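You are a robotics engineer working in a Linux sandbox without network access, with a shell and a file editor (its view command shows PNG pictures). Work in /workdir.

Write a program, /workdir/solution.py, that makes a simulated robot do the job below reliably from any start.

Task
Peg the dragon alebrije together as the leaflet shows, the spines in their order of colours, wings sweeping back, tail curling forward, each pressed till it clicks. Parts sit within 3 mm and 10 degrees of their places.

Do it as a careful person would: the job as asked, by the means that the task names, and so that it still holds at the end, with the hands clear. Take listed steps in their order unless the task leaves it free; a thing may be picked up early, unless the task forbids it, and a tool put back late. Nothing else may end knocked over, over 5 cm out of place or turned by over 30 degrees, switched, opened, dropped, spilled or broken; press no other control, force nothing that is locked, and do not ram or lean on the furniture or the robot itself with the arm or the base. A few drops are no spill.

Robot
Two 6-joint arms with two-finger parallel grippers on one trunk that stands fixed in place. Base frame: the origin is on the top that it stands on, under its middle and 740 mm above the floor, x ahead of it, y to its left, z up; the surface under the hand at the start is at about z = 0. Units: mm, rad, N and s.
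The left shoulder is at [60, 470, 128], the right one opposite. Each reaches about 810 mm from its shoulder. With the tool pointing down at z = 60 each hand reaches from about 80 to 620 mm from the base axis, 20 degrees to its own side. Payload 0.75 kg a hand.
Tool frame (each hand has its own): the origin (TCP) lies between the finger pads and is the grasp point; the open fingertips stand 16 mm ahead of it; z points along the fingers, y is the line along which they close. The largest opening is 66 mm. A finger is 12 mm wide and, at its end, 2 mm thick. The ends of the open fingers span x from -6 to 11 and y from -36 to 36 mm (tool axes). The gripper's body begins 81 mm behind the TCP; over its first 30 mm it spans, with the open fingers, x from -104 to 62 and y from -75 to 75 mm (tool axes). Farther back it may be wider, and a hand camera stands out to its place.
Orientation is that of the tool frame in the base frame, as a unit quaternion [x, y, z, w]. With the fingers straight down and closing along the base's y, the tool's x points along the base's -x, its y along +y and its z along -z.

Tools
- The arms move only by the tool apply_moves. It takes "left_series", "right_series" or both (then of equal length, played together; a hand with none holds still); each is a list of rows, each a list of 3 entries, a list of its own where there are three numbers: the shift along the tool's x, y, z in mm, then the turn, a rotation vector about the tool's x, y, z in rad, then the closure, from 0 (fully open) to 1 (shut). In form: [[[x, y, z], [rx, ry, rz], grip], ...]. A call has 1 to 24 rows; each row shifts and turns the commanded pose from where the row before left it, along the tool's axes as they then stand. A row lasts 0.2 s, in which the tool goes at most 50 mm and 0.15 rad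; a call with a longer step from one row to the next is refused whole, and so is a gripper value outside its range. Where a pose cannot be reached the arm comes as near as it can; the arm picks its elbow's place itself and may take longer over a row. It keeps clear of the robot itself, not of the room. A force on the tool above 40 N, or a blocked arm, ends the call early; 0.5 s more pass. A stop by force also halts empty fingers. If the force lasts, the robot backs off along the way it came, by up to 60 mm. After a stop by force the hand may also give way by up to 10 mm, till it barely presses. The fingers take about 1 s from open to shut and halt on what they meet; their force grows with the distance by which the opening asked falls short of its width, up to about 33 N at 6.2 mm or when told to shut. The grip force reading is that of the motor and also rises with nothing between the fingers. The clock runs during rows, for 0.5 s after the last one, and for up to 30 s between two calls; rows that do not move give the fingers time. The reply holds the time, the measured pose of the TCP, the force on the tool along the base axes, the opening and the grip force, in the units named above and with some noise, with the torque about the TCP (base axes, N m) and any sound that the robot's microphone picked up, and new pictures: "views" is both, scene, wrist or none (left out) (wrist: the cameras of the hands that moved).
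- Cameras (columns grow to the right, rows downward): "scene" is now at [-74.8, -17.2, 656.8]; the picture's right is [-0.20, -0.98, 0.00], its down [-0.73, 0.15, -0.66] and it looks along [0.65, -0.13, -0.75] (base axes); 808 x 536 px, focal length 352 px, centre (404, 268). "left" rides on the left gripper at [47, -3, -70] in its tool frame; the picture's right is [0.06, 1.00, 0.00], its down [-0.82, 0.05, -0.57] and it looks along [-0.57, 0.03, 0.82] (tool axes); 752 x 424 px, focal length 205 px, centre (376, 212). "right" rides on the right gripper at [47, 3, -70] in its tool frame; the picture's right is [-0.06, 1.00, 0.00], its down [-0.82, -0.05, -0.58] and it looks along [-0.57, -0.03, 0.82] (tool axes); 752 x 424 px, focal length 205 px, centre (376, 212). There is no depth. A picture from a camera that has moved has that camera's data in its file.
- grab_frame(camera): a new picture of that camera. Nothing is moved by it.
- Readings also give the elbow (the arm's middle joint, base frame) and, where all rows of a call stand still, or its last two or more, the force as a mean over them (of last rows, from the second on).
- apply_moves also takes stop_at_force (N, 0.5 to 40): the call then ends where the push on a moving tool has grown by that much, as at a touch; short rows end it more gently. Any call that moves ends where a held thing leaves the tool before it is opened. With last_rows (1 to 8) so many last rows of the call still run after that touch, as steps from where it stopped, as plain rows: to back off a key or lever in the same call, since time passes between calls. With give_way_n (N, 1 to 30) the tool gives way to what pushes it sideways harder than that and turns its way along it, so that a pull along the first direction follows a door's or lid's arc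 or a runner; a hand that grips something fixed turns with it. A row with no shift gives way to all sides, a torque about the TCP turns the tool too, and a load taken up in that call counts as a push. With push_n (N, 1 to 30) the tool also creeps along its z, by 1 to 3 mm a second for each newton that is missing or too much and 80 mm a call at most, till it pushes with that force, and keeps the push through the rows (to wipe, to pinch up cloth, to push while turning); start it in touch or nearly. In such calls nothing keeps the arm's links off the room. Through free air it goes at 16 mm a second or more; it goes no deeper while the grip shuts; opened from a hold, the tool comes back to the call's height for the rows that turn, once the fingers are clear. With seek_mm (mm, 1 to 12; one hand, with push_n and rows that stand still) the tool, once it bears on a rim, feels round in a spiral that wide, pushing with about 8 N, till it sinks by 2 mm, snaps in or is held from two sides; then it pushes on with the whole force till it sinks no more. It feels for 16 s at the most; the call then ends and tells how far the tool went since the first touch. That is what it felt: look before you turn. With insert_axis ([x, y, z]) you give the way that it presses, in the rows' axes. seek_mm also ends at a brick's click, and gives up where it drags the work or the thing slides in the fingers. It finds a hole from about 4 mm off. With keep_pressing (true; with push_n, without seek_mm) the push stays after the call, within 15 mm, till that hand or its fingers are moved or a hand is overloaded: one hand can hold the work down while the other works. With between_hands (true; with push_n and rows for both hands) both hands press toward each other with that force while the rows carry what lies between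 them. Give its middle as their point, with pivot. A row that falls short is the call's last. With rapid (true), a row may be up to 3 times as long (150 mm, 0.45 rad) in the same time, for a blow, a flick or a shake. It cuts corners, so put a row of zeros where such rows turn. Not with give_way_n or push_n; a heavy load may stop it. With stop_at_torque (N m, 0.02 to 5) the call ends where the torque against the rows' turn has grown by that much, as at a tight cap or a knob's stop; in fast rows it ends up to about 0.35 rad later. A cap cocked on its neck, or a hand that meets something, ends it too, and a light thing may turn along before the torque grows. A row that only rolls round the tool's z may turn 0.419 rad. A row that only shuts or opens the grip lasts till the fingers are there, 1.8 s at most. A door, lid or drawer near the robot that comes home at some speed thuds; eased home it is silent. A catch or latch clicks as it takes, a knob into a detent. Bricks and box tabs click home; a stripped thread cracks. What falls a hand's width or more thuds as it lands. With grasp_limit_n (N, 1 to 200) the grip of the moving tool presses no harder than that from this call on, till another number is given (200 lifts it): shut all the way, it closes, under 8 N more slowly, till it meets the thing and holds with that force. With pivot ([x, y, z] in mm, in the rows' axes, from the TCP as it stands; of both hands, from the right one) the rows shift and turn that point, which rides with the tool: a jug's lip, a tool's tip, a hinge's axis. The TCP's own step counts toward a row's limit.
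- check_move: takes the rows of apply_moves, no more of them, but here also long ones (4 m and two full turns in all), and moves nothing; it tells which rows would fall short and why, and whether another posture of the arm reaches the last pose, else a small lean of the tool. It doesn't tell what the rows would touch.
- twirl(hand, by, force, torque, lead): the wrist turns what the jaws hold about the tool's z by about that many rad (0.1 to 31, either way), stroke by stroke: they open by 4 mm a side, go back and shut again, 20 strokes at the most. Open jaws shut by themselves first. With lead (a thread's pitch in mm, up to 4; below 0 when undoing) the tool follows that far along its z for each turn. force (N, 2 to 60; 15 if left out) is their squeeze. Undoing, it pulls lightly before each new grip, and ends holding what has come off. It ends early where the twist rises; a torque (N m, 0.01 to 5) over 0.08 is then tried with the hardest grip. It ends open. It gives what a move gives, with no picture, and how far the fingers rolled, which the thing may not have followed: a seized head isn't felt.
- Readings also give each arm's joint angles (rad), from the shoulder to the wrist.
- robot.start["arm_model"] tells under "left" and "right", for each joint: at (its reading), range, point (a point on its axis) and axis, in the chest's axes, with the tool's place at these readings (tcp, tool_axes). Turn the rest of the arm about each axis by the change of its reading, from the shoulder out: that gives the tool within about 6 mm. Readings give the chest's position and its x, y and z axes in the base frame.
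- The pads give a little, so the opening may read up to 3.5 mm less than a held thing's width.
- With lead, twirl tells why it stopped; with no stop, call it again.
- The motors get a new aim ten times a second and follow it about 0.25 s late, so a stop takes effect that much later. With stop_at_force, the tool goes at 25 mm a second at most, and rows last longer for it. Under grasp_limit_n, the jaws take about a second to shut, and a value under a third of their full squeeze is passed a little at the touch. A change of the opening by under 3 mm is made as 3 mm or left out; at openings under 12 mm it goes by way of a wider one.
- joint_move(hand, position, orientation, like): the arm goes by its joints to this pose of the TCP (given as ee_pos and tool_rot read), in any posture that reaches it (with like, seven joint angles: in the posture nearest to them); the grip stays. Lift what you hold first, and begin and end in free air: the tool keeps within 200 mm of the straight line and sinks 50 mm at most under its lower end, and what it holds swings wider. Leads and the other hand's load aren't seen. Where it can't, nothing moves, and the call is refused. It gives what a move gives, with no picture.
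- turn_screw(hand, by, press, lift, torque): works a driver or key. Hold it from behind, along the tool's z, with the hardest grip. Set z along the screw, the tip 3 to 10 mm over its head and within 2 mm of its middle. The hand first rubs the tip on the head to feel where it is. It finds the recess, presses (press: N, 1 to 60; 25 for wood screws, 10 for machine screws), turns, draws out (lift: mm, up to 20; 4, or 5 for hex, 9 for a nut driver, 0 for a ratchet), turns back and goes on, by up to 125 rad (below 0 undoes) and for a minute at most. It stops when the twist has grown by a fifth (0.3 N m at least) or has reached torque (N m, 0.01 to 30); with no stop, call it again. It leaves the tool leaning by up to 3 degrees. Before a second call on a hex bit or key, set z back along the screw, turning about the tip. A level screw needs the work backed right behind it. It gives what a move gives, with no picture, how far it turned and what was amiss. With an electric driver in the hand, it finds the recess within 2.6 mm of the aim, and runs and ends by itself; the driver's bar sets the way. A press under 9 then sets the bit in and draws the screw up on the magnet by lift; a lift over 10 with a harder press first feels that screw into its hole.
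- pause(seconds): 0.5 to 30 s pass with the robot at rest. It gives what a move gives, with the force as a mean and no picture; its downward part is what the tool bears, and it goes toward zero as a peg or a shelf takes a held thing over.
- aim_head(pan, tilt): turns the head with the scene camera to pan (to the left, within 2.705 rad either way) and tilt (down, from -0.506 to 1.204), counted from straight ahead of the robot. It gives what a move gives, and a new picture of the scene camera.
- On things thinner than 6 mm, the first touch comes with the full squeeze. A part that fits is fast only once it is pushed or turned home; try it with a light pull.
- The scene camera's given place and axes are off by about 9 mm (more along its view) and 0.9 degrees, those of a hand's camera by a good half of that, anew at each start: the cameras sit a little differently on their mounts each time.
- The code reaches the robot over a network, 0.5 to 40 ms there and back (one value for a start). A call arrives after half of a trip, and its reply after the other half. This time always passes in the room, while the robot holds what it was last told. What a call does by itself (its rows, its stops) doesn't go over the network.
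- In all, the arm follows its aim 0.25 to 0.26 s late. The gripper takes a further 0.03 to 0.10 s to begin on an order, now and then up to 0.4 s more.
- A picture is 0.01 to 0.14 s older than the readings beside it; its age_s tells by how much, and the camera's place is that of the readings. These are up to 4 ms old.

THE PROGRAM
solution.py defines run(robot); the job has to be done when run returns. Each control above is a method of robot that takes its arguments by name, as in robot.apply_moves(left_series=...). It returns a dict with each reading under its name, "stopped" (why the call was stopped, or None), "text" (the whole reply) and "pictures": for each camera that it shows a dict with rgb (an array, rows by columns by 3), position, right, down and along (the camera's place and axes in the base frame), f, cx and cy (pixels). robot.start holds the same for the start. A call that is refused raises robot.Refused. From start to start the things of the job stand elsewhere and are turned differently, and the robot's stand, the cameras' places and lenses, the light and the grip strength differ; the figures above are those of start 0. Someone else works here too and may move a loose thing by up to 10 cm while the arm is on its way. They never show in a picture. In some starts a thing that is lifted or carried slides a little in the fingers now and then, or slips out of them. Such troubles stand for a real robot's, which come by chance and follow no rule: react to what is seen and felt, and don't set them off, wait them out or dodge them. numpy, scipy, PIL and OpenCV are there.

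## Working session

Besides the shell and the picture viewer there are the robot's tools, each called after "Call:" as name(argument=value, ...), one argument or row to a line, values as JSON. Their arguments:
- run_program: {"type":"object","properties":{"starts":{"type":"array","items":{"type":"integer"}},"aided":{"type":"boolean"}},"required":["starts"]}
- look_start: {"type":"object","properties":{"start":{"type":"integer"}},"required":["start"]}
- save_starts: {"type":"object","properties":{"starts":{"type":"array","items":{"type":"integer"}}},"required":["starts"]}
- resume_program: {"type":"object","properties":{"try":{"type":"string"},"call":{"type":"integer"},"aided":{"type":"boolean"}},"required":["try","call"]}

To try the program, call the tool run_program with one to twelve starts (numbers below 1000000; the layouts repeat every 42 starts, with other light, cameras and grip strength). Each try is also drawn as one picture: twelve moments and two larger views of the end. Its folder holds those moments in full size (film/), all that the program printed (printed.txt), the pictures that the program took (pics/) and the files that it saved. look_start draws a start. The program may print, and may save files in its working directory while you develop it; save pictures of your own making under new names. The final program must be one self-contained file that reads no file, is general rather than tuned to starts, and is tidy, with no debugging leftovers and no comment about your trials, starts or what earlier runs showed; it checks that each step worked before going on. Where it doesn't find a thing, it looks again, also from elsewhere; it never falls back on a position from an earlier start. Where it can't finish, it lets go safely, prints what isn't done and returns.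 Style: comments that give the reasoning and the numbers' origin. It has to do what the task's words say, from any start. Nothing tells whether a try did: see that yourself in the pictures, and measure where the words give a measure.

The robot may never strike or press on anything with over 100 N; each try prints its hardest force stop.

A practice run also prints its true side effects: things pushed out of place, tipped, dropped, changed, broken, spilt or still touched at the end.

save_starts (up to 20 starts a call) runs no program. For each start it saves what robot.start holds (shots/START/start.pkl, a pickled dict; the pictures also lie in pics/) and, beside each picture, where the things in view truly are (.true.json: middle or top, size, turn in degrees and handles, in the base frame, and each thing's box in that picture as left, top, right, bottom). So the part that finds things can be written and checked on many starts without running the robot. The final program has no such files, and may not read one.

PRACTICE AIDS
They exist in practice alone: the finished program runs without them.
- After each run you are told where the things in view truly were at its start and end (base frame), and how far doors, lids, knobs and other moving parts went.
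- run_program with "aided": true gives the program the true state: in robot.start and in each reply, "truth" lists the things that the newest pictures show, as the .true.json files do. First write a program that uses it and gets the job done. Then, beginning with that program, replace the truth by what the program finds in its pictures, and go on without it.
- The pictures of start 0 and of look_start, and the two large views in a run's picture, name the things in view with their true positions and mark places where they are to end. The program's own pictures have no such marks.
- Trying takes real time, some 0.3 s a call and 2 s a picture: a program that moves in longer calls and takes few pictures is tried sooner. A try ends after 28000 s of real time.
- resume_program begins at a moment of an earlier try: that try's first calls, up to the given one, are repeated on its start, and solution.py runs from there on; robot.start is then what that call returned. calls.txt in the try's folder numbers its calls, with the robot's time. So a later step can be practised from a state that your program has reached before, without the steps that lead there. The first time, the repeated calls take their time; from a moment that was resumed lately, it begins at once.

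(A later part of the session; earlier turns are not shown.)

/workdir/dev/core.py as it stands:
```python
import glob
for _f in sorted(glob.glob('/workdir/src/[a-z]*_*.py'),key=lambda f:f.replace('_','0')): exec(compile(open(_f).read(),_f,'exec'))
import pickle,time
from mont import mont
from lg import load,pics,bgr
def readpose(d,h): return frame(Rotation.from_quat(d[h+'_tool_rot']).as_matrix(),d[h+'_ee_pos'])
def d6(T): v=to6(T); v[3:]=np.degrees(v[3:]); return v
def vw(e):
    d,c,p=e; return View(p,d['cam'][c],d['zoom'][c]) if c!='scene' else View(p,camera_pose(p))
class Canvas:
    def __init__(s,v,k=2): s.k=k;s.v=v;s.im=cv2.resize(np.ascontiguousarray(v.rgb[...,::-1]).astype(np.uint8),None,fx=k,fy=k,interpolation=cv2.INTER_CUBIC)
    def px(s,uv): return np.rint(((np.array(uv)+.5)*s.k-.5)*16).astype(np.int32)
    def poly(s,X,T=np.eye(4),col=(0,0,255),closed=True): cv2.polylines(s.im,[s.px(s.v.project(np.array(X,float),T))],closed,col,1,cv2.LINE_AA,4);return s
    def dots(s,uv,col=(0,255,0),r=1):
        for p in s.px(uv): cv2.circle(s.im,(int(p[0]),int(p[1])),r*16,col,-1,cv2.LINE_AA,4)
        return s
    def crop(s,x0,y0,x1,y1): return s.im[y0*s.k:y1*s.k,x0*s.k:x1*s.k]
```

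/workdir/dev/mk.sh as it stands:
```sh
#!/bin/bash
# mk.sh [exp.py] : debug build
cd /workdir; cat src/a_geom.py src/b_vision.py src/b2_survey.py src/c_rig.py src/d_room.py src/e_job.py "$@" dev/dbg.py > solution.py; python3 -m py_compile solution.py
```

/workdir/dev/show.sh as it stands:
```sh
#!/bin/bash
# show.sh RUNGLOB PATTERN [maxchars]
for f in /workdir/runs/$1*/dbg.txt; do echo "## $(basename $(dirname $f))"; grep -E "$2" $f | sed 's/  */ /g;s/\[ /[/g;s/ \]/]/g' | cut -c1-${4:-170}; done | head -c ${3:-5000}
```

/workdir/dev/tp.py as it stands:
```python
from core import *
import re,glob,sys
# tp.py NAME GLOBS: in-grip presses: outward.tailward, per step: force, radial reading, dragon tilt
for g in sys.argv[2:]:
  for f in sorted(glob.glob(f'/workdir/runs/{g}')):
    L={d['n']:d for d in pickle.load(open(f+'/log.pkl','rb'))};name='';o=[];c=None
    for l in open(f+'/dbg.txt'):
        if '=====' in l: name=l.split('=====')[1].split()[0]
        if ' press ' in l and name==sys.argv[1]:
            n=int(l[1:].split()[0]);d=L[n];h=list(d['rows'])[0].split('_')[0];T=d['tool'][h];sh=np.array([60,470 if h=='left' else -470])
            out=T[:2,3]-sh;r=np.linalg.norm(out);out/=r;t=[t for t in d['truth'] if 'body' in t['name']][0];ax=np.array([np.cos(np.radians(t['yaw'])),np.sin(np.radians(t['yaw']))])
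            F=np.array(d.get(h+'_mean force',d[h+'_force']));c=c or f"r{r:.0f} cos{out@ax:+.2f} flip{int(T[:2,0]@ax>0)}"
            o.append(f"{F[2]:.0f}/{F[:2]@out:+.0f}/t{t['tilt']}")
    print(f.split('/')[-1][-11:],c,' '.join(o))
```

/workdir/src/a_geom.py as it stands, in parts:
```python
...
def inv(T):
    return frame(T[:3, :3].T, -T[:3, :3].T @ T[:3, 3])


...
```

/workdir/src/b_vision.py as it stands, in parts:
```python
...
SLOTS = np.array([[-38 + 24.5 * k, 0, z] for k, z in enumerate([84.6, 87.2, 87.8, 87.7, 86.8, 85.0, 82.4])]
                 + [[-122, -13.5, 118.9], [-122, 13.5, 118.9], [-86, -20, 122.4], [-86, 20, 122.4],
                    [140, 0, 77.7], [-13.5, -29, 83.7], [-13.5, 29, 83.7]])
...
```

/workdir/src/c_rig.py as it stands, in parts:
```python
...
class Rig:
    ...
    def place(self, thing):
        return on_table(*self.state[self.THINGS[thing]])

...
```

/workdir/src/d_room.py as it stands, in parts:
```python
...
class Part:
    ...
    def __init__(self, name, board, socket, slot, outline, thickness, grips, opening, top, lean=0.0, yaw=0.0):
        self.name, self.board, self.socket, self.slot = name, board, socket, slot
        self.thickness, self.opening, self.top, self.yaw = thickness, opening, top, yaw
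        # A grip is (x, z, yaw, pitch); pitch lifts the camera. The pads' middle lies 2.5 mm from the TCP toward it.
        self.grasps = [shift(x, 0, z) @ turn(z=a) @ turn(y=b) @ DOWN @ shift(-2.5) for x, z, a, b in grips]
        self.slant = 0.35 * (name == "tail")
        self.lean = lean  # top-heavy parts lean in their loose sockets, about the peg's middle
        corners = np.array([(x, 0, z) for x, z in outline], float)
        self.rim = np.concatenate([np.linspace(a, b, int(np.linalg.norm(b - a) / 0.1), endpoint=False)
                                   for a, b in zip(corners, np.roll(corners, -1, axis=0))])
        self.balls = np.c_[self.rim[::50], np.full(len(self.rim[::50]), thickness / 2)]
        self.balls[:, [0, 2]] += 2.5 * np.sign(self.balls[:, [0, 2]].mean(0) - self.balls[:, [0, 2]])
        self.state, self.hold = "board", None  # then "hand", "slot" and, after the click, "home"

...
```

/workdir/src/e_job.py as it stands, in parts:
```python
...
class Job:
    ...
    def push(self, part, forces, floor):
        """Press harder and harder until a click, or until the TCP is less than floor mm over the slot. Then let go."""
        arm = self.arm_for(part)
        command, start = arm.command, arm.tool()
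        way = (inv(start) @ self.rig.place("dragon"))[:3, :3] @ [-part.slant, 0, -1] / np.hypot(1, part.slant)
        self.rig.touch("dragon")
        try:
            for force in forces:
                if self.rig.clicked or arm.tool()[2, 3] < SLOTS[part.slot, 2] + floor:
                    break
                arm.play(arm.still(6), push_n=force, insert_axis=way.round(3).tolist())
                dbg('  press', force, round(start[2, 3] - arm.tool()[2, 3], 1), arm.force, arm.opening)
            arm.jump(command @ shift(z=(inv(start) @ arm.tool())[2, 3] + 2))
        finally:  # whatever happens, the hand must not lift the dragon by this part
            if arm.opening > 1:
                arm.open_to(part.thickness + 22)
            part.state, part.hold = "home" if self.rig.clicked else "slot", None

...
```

Call:
run_program(
  starts=[40,26,28,30,6],
  aided=true,
)

```text
start 40: the program ran to its end; ended at 118 s after 45 calls; force stops 0; side effects: none; picture: runs/046_start40/film.png
truly, at the start (base frame, mm): dragon body middle [232.0, 41.0, 62.0], turned 147.0 degrees; red spine middle [263.0, 423.0, 28.0], turned -100.0 degrees; orange spine middle [199.0, 408.0, 31.0], turned -100.0 degrees; yellow spine middle [246.0, 324.0, 34.0], turned -100.0 degrees; green spine middle [182.0, 310.0, 35.0], turned -100.0 degrees; blue spine middle [208.0, 458.0, 34.0], turned -100.0 degrees; purple spine middle [254.0, 374.0, 31.0], turned -100.0 degrees; pink spine middle [191.0, 359.0, 28.0], turned -100.0 degrees; white horn middle [177.0, -262.0, 34.0], turned -126.0 degrees; yellow ear middle [235.0, -180.0, 39.0], turned -126.0 degrees; orange wing middle [249.0, -230.0, 56.0], turned -126.0 degrees; white horn middle [148.0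, -302.0, 34.0], turned -126.0 degrees; yellow ear middle [206.0, -221.0, 39.0], turned -126.0 degrees; orange wing middle [281.0, -253.0, 56.0], turned -126.0 degrees; green tail middle [205.0, -334.0, 63.0], turned -126.0 degrees; spine drying board middle [225.0, 379.0, 9.0], turned -100.0 degrees
truly, at the end (base frame, mm): dragon body middle [232.0, 41.0, 62.0], turned 147.0 degrees; red spine middle [276.0, 422.0, 28.0], turned -99.0 degrees; orange spine middle [213.0, 407.0, 31.0], turned -99.0 degrees; yellow spine middle [260.0, 324.0, 34.0], turned -100.0 degrees; green spine middle [196.0, 309.0, 35.0], turned -99.0 degrees; blue spine middle [221.0, 456.0, 34.0], turned -99.0 degrees; purple spine middle [269.0, 373.0, 31.0], turned -99.0 degrees; pink spine middle [205.0, 358.0, 28.0], turned -100.0 degrees; white horn middle [177.0, -262.0, 34.0], turned -126.0 degrees; yellow ear middle [235.0, -180.0, 39.0], turned -126.0 degrees; orange wing middle [249.0, -230.0, 56.0], turned -126.0 degrees; white horn middle [148.0, -302.0, 34.0], turned -126.0 degrees; yellow ear middle [206.0, -221.0, 39.0], turned -126.0 degrees; orange wing middle [281.0, -253.0, 56.0], turned -126.0 degrees; green tail middle [205.0, -334.0, 63.0], turned -126.0 degrees; spine drying board middle [239.0, 378.0, 9.0], turned -99.0 degrees

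start 26: the program ran to its end; ended at 141 s after 61 calls; force stops 0; side effects: none; picture: runs/046_start26/film.png
truly, at the start (base frame, mm): dragon body middle [273.0, -23.0, 62.0], turned -109.0 degrees; red spine middle [273.0, 402.0, 28.0], turned -78.0 degrees; orange spine middle [220.0, 365.0, 31.0], turned -78.0 degrees; yellow spine middle [294.0, 304.0, 34.0], turned -78.0 degrees; green spine middle [241.0, 267.0, 35.0], turned -78.0 degrees; blue spine middle [210.0, 414.0, 34.0], turned -78.0 degrees; purple spine middle [284.0, 353.0, 31.0], turned -78.0 degrees; pink spine middle [230.0, 316.0, 28.0], turned -78.0 degrees; white horn middle [197.0, -379.0, 34.0], turned -73.0 degrees; yellow ear middle [167.0, -284.0, 39.0], turned -73.0 degrees; orange wing middle [215.0, -303.0, 56.0], turned -73.0 degrees; white horn middle [212.0, -427.0, 34.0], turned -73.0 degrees; yellow ear middle [182.0, -332.0, 39.0], turned -73.0 degrees; orange wing middle [253.0, -291.0, 56.0], turned -73.0 degrees; green tail middle [272.0, -400.0, 63.0], turned -73.0 degrees; spine drying board middle [254.0, 347.0, 9.0], turned -78.0 degrees
truly, at the end (base frame, mm): dragon body middle [273.0, -23.0, 62.0], turned -109.0 degrees; red spine middle [293.0, 394.0, 28.0], turned -78.0 degrees; orange spine middle [240.0, 357.0, 31.0], turned -78.0 degrees; yellow spine middle [313.0, 296.0, 34.0], turned -78.0 degrees; green spine middle [259.0, 259.0, 35.0], turned -78.0 degrees; blue spine middle [229.0, 406.0, 34.0], turned -78.0 degrees; purple spine middle [303.0, 345.0, 31.0], turned -78.0 degrees; pink spine middle [249.0, 308.0, 28.0], turned -79.0 degrees; white horn middle [205.0, -376.0, 34.0], turned -74.0 degrees; yellow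 ear middle [177.0, -280.0, 39.0], turned -73.0 degrees; orange wing middle [226.0, -299.0, 56.0], turned -74.0 degrees; white horn middle [219.0, -424.0, 34.0], turned -74.0 degrees; yellow ear middle [192.0, -328.0, 39.0], turned -73.0 degrees; orange wing middle [263.0, -289.0, 56.0], turned -74.0 degrees; green tail middle [279.0, -399.0, 63.0], turned -74.0 degrees; spine drying board middle [274.0, 339.0, 9.0], turned -78.0 degrees

start 28: the program ran to its end; ended at 108 s after 42 calls; force stops 0; side effects: none; picture: runs/046_start28/film.png
truly, at the start (base frame, mm): dragon body middle [280.0, -55.0, 62.0], turned 136.0 degrees; red spine middle [371.0, 329.0, 28.0], turned -123.0 degrees; orange spine middle [307.0, 340.0, 31.0], turned -123.0 degrees; yellow spine middle [317.0, 245.0, 34.0], turned -123.0 degrees; green spine middle [253.0, 256.0, 35.0], turned -123.0 degrees; blue spine middle [334.0, 382.0, 34.0], turned -123.0 degrees; purple spine middle [344.0, 287.0, 31.0], turned -123.0 degrees; pink spine middle [280.0, 298.0, 28.0], turned -123.0 degrees; white horn middle [213.0, -439.0, 34.0], turned -65.0 degrees; yellow ear middle [170.0, -349.0, 39.0], turned -65.0 degrees; orange wing middle [220.0, -361.0, 56.0], turned -65.0 degrees; white horn middle [234.0, -484.0, 34.0], turned -65.0 degrees; yellow ear middle [192.0, -394.0, 39.0], turned -65.0 degrees; orange wing middle [257.0, -344.0, 56.0], turned -65.0 degrees; green tail middle [289.0, -450.0, 63.0], turned -65.0 degrees; wing drying board middle [234.0, -402.0, 9.0], turned -65.0 degrees
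truly, at the end (base frame, mm): dragon body middle [280.0, -55.0, 62.0], turned 136.0 degrees; red spine middle [371.0, 329.0, 28.0], turned -123.0 degrees; orange spine middle [307.0, 340.0, 31.0], turned -123.0 degrees; yellow spine middle [317.0, 245.0, 34.0], turned -123.0 degrees; green spine middle [253.0, 256.0, 35.0], turned -123.0 degrees; blue spine middle [334.0, 382.0, 34.0], turned -123.0 degrees; purple spine middle [344.0, 287.0, 31.0], turned -123.0 degrees; pink spine middle [280.0, 298.0, 28.0], turned -123.0 degrees; white horn middle [224.0, -438.0, 34.0], turned -64.0 degrees; yellow ear middle [180.0, -349.0, 39.0], turned -64.0 degrees; orange wing middle [230.0, -360.0, 56.0], turned -64.0 degrees; white horn middle [245.0, -483.0, 34.0], turned -64.0 degrees; yellow ear middle [201.0, -394.0, 39.0], turned -64.0 degrees; orange wing middle [266.0, -342.0, 56.0], turned -64.0 degrees; green tail middle [303.0, -447.0, 63.0], turned -64.0 degrees; wing drying board middle [244.0, -401.0, 9.0], turned -64.0 degrees

start 30: the program ran to its end; ended at 111 s after 42 calls; force stops 0; side effects: none; picture: runs/046_start30/film.png
truly, at the start (base frame, mm): dragon body middle [252.0, -58.0, 62.0], turned -87.0 degrees; red spine middle [233.0, 361.0, 28.0], turned -67.0 degrees; orange spine middle [188.0, 315.0, 31.0], turned -67.0 degrees; yellow spine middle [272.0, 270.0, 34.0], turned -67.0 degrees; green spine middle [227.0, 223.0, 35.0], turned -67.0 degrees; blue spine middle [168.0, 361.0, 34.0], turned -67.0 degrees; purple spine middle [253.0, 316.0, 31.0], turned -67.0 degrees; pink spine middle [207.0, 269.0, 28.0], turned -67.0 degrees; white horn middle [265.0, -386.0, 34.0], turned -102.0 degrees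; yellow ear middle [286.0, -288.0, 39.0], turned -102.0 degrees; orange wing middle [318.0, -328.0, 56.0], turned -102.0 degrees; white horn middle [254.0, -435.0, 34.0], turned -102.0 degrees; yellow ear middle [275.0, -337.0, 39.0], turned -102.0 degrees; orange wing middle [357.0, -337.0, 56.0], turned -102.0 degrees; green tail middle [320.0, -441.0, 63.0], turned -102.0 degrees; leaflet middle [485.0, 9.0, 133.0], turned -98.0 degrees
truly, at the end (base frame, mm): dragon body middle [252.0, -58.0, 62.0], turned -87.0 degrees; red spine middle [248.0, 349.0, 28.0], turned -68.0 degrees; orange spine middle [203.0, 303.0, 31.0], turned -67.0 degrees; yellow spine middle [287.0, 256.0, 34.0], turned -67.0 degrees; green spine middle [240.0, 210.0, 35.0], turned -68.0 degrees; blue spine middle [183.0, 349.0, 34.0], turned -67.0 degrees; purple spine middle [268.0, 303.0, 31.0], turned -67.0 degrees; pink spine middle [222.0, 257.0, 28.0], turned -68.0 degrees; white horn middle [265.0, -386.0, 34.0], turned -102.0 degrees; yellow ear middle [286.0, -288.0, 39.0], turned -102.0 degrees; orange wing middle [318.0, -328.0, 56.0], turned -102.0 degrees; white horn middle [254.0, -435.0, 34.0], turned -102.0 degrees; yellow ear middle [275.0, -337.0, 39.0], turned -102.0 degrees; orange wing middle [357.0, -337.0, 56.0], turned -102.0 degrees; green tail middle [320.0, -441.0, 63.0], turned -102.0 degrees; wing drying board middle [304.0, -369.0, 9.0], turned -102.0 degrees

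start 6: the program ran to its end; ended at 110 s after 45 calls; force stops 0; side effects: none; picture: runs/046_start6/film.png
truly, at the start (base frame, mm): dragon body middle [296.0, 48.0, 62.0], turned 103.0 degrees; red spine middle [341.0, 402.0, 28.0], turned -87.0 degrees; orange spine middle [283.0, 374.0, 31.0], turned -87.0 degrees; yellow spine middle [347.0, 302.0, 34.0], turned -87.0 degrees; green spine middle [288.0, 274.0, 35.0], turned -87.0 degrees; blue spine middle [280.0, 424.0, 34.0], turned -87.0 degrees; purple spine middle [344.0, 352.0, 31.0], turned -87.0 degrees; pink spine middle [285.0, 324.0, 28.0], turned -87.0 degrees; white horn middle [147.0, -324.0, 34.0], turned -55.0 degrees; yellow ear middle [91.0, -242.0, 39.0], turned -55.0 degrees; orange wing middle [142.0, -246.0, 56.0], turned -55.0 degrees; white horn middle [176.0, -365.0, 34.0], turned -55.0 degrees; yellow ear middle [119.0, -283.0, 39.0], turned -55.0 degrees; orange wing middle [175.0, -223.0, 56.0], turned -55.0 degrees; green tail middle [225.0, -322.0, 63.0], turned -55.0 degrees; spine drying board middle [314.0, 351.0, 9.0], turned -87.0 degrees
truly, at the end (base frame, mm): dragon body middle [296.0, 48.0, 62.0], turned 103.0 degrees; red spine middle [341.0, 402.0, 28.0], turned -87.0 degrees; orange spine middle [283.0, 374.0, 31.0], turned -87.0 degrees; yellow spine middle [347.0, 302.0, 34.0], turned -87.0 degrees; green spine middle [288.0, 274.0, 35.0], turned -87.0 degrees; blue spine middle [280.0, 424.0, 34.0], turned -87.0 degrees; purple spine middle [344.0, 352.0, 31.0], turned -87.0 degrees; pink spine middle [285.0, 324.0, 28.0], turned -87.0 degrees; white horn middle [155.0, -315.0, 34.0], turned -57.0 degrees; yellow ear middle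 [100.0, -232.0, 39.0], turned -56.0 degrees; orange wing middle [152.0, -236.0, 56.0], turned -57.0 degrees; white horn middle [182.0, -357.0, 34.0], turned -57.0 degrees; yellow ear middle [128.0, -273.0, 39.0], turned -56.0 degrees; orange wing middle [184.0, -215.0, 56.0], turned -57.0 degrees; green tail middle [233.0, -315.0, 63.0], turned -56.0 degrees; spine drying board middle [314.0, 351.0, 9.0], turned -87.0 degrees
```

```bash
cd /workdir; bash dev/show.sh 046 "DRAWN|TROUBLE|REFUSED|closed" 3000 150; cd dev; python ev.py '046_*' | head -c 1500; cat hs.py
```

```text
## 046_start26
[34 98] closed 6.8 [-0.7 -0.01 3.84] [0.78 -0.11 0.93 -0.18 0.16 0.15]
[35 100] DRAWN orange spine [20.51 -7.96] [16.49 -6.33 -1.19] [-12.6 6.5 13.4] 6.8
[36 101] DRAWN orange spine [20.51 -7.96] [20.91 -7.8 -1.18] [-6.6 3.4 3.2] 6.8
[53 126] closed 5.7 [1.51 0.95 5.92] [0.7 -0.82 1.19 0. 0.07 -0.3]
[54 127] DRAWN ear [10.65 3.05] [3.81 2.09 -0.6] [-13. -7.9 16.4] 5.9
[55 128] DRAWN ear [10.65 3.05] [10.32 3.5 -0.57] [-9.8 -5.3 10.4] 5.7
## 046_start28
[34 94] closed 11.1 [-1.12 -0.77 3.43] [0.58 -0.27 1.27 0.52 -0.29 -0.]
[35 96] DRAWN tail [13.59 2.59] [9.62 2.47 -0.19] [-10.2 -2.1 8.5] 11.1
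[36 96] DRAWN tail [13.59 2.59] [12.72 3.24 -0.21] [-11.8 -2.8 12.1] 11.1
## 046_start30
[34 96] closed 6.8 [0.6 -1.19 5.44] [-0.5 0.84 0.77 -0.05 -0.09 0.22]
[35 98] DRAWN yellow spine [13.6 -14.04] [10.17 -9.81 -0.12] [-9.2 8.8 10.4] 6.8
[36 99] DRAWN yellow spine [13.6 -14.04] [14.19 -13.67 -0.04] [-9.8 9.3 11.4] 6.8
## 046_start40
[37 104] closed 6.7 [-0.55 -0.06 2.28] [0.24 -0.69 1.09 0.36 0.06 0.27]
[38 105] DRAWN purple spine [15.92 -1.01] [9.78 -0.87 -0.82] [-10.2 1.4 12.4] 6.7
[39 106] DRAWN purple spine [15.92 -1.01] [15.95 -1.17 -0.63] [-9.8 2.2 7.5] 6.7
## 046_start6
[37 95] closed 5.6 [0.28 -0.64 5.12] [-0.42 -0.59 0.2 0.17 -0.18 -0.13]
[38 96] DRAWN ear [11.32 10.61] [6.97 8.11 -1.02] [-7.5 -9.5 14.7] 6.0
[39 97] DRAWN ear [11.32 10.61] [9.93 10.21 -1.01] [-6.8 -11.5 13.5] 6.0
046_start26 35s dra:DRAWN mv16 t0
046_start28 35w dra:DRAWN mv9 t0
046_start30 35s dra:DRAWN mv13 t0; 36s dra:DRAWN mv8 t0
046_start40 38s dra:DRAWN mv9 t0
046_start6 38w dra:DRAWN mv10 t0
from core import *
import sys,glob,re,os
# hs.py GLOBS : horn spin (relative to board, then to dragon) through each mounting
for g in sys.argv[1:]:
  for f in sorted(glob.glob(f'/workdir/runs/{g}*/dbg.txt')):
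    run=f.split('/')[-2];txt=open(f).read().split('\n')
    marks=[(int(l[1:].split()[0]),l) for l in txt if '=====' in l]
    L=None
    for k,(n,l) in enumerate(marks):
        if 'horn board' not in l: continue
        n1=next((m for m,l2 in marks[k+1:] if 'board' in l2),9999)
        L=L or load(run);o=[]
        for d in L:
            if n<d['n']<=n1+8 and 'right' in d['pictures'] and d.get('truth'):
                T=d['tool']['right'];c=[t for t in d['truth'] if 'horn' in t['name']]
                if not c: continue
                t=min(c,key=lambda t:np.linalg.norm((t['centre']-T[:3,3])[:2]))
                if np.linalg.norm((t['centre']-T[:3,3])[:2])>15: continue
                rel=np.degrees(wrap(np.radians(t['yaw'])-yaw_of(T@DOWN)+np.pi/2))
                o.append(f"{rel:.0f}{'/%d'%t['tilt'] if t['tilt']>1 else ''}{'h' if 8<d['right_grip_width']<14 else ''}")
        print(run,' '.join(o[:16]))
```

```bash
cd /workdir; python - <<'E'
s=open('src/d_room.py').read()
s=s.replace("""        self.slant = 0.35 * (name == "tail")\n""","")
open('src/d_room.py','w').write(s)
s=open('src/e_job.py').read()
s=s.replace("""        way = (inv(start) @ self.rig.place("dragon"))[:3, :3] @ [-part.slant, 0, -1] / np.hypot(1, part.slant)
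""","""        # Straight down, a push near either end would tip the dragon. It is slanted toward the middle of the feet
        # (x = 30), by 20 degrees at the tail, which is still too little to slide them.
        slant = 0 if self.holding else (30 - SLOTS[part.slot, 0]) / 310
        way = (inv(start) @ self.rig.place("dragon"))[:3, :3] @ [slant, 0, -1] / np.hypot(slant, 1)
""")
open('src/e_job.py','w').write(s)
E
bash dev/mk.sh; cd dev; python tp.py red '042_*' | cut -c1-110; python tp.py pink '042_*' | cut -c1-110
```

```text
042_start24 r534 cos-0.99 flip1 6/+12/t0 13/+5/t0 18/+1/t1 23/-0/t4
042_start28 r512 cos-0.93 flip0 8/+10/t0 14/+5/t0 19/+0/t0 23/-1/t1
042_start29 r532 cos-0.95 flip0 7/+12/t0 13/+4/t0 19/+2/t0 25/+0/t1 30/+2/t3
042_start31 r521 cos-0.19 flip0 7/+12/t0 14/+5/t0 19/+1/t0
042_start32 r501 cos+0.02 flip0 8/+9/t0 14/+4/t0 19/+0/t0 24/-2/t0
042_start33 r533 cos-0.78 flip0 7/+13/t0 14/+6/t0 18/+2/t0 23/-1/t0
042_start34 r448 cos+0.39 flip0 12/+2/t0 16/+1/t0
042_start35 r478 cos+0.19 flip0 11/+2/t0 16/+1/t0 20/-1/t0 24/-3/t0
042_start36 r523 cos-0.28 flip0 8/+10/t0 14/+5/t0 18/+1/t0
042_start38 r466 cos-0.33 flip0 12/+3/t0 15/+2/t0 19/-1/t0
042_start39 r520 cos-0.94 flip0 7/+12/t0 14/+5/t0 19/+1/t0 25/-1/t2 6/+16/t0 14/+10/t0 21/+4/t1
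042_start40 r490 cos-0.84 flip0 9/+7/t0 15/+4/t0 19/-1/t0 26/-3/t1 30/-4/t1
042_start24 r382 cos-0.99 flip1 10/-1/t0 15/-3/t0 20/-4/t0 25/-6/t0
042_start28 r374 cos-0.87 flip0 11/-1/t0
042_start29 r388 cos-0.91 flip0 10/+1/t0
042_start31 r503 cos+0.10 flip0 8/+8/t0
042_start32 r508 cos+0.29 flip0 8/+10/t0 14/+5/t0 18/+1/t0
042_start33 r423 cos-0.63 flip0 10/+0/t0 15/-1/t0 19/-3/t0
042_start34 r513 cos+0.62 flip0 8/+9/t0 15/+6/t0
042_start35 r517 cos+0.42 flip1 7/+12/t0 14/+5/t0 19/+1/t0 24/-1/t1
042_start36 r491 cos-0.01 flip0 9/+5/t0
042_start38 r443 cos-0.02 flip0 10/+2/t0
042_start39 r386 cos-0.88 flip0 11/+1/t0 16/-0/t0 20/-2/t0 25/-5/t0
042_start40 None 
```

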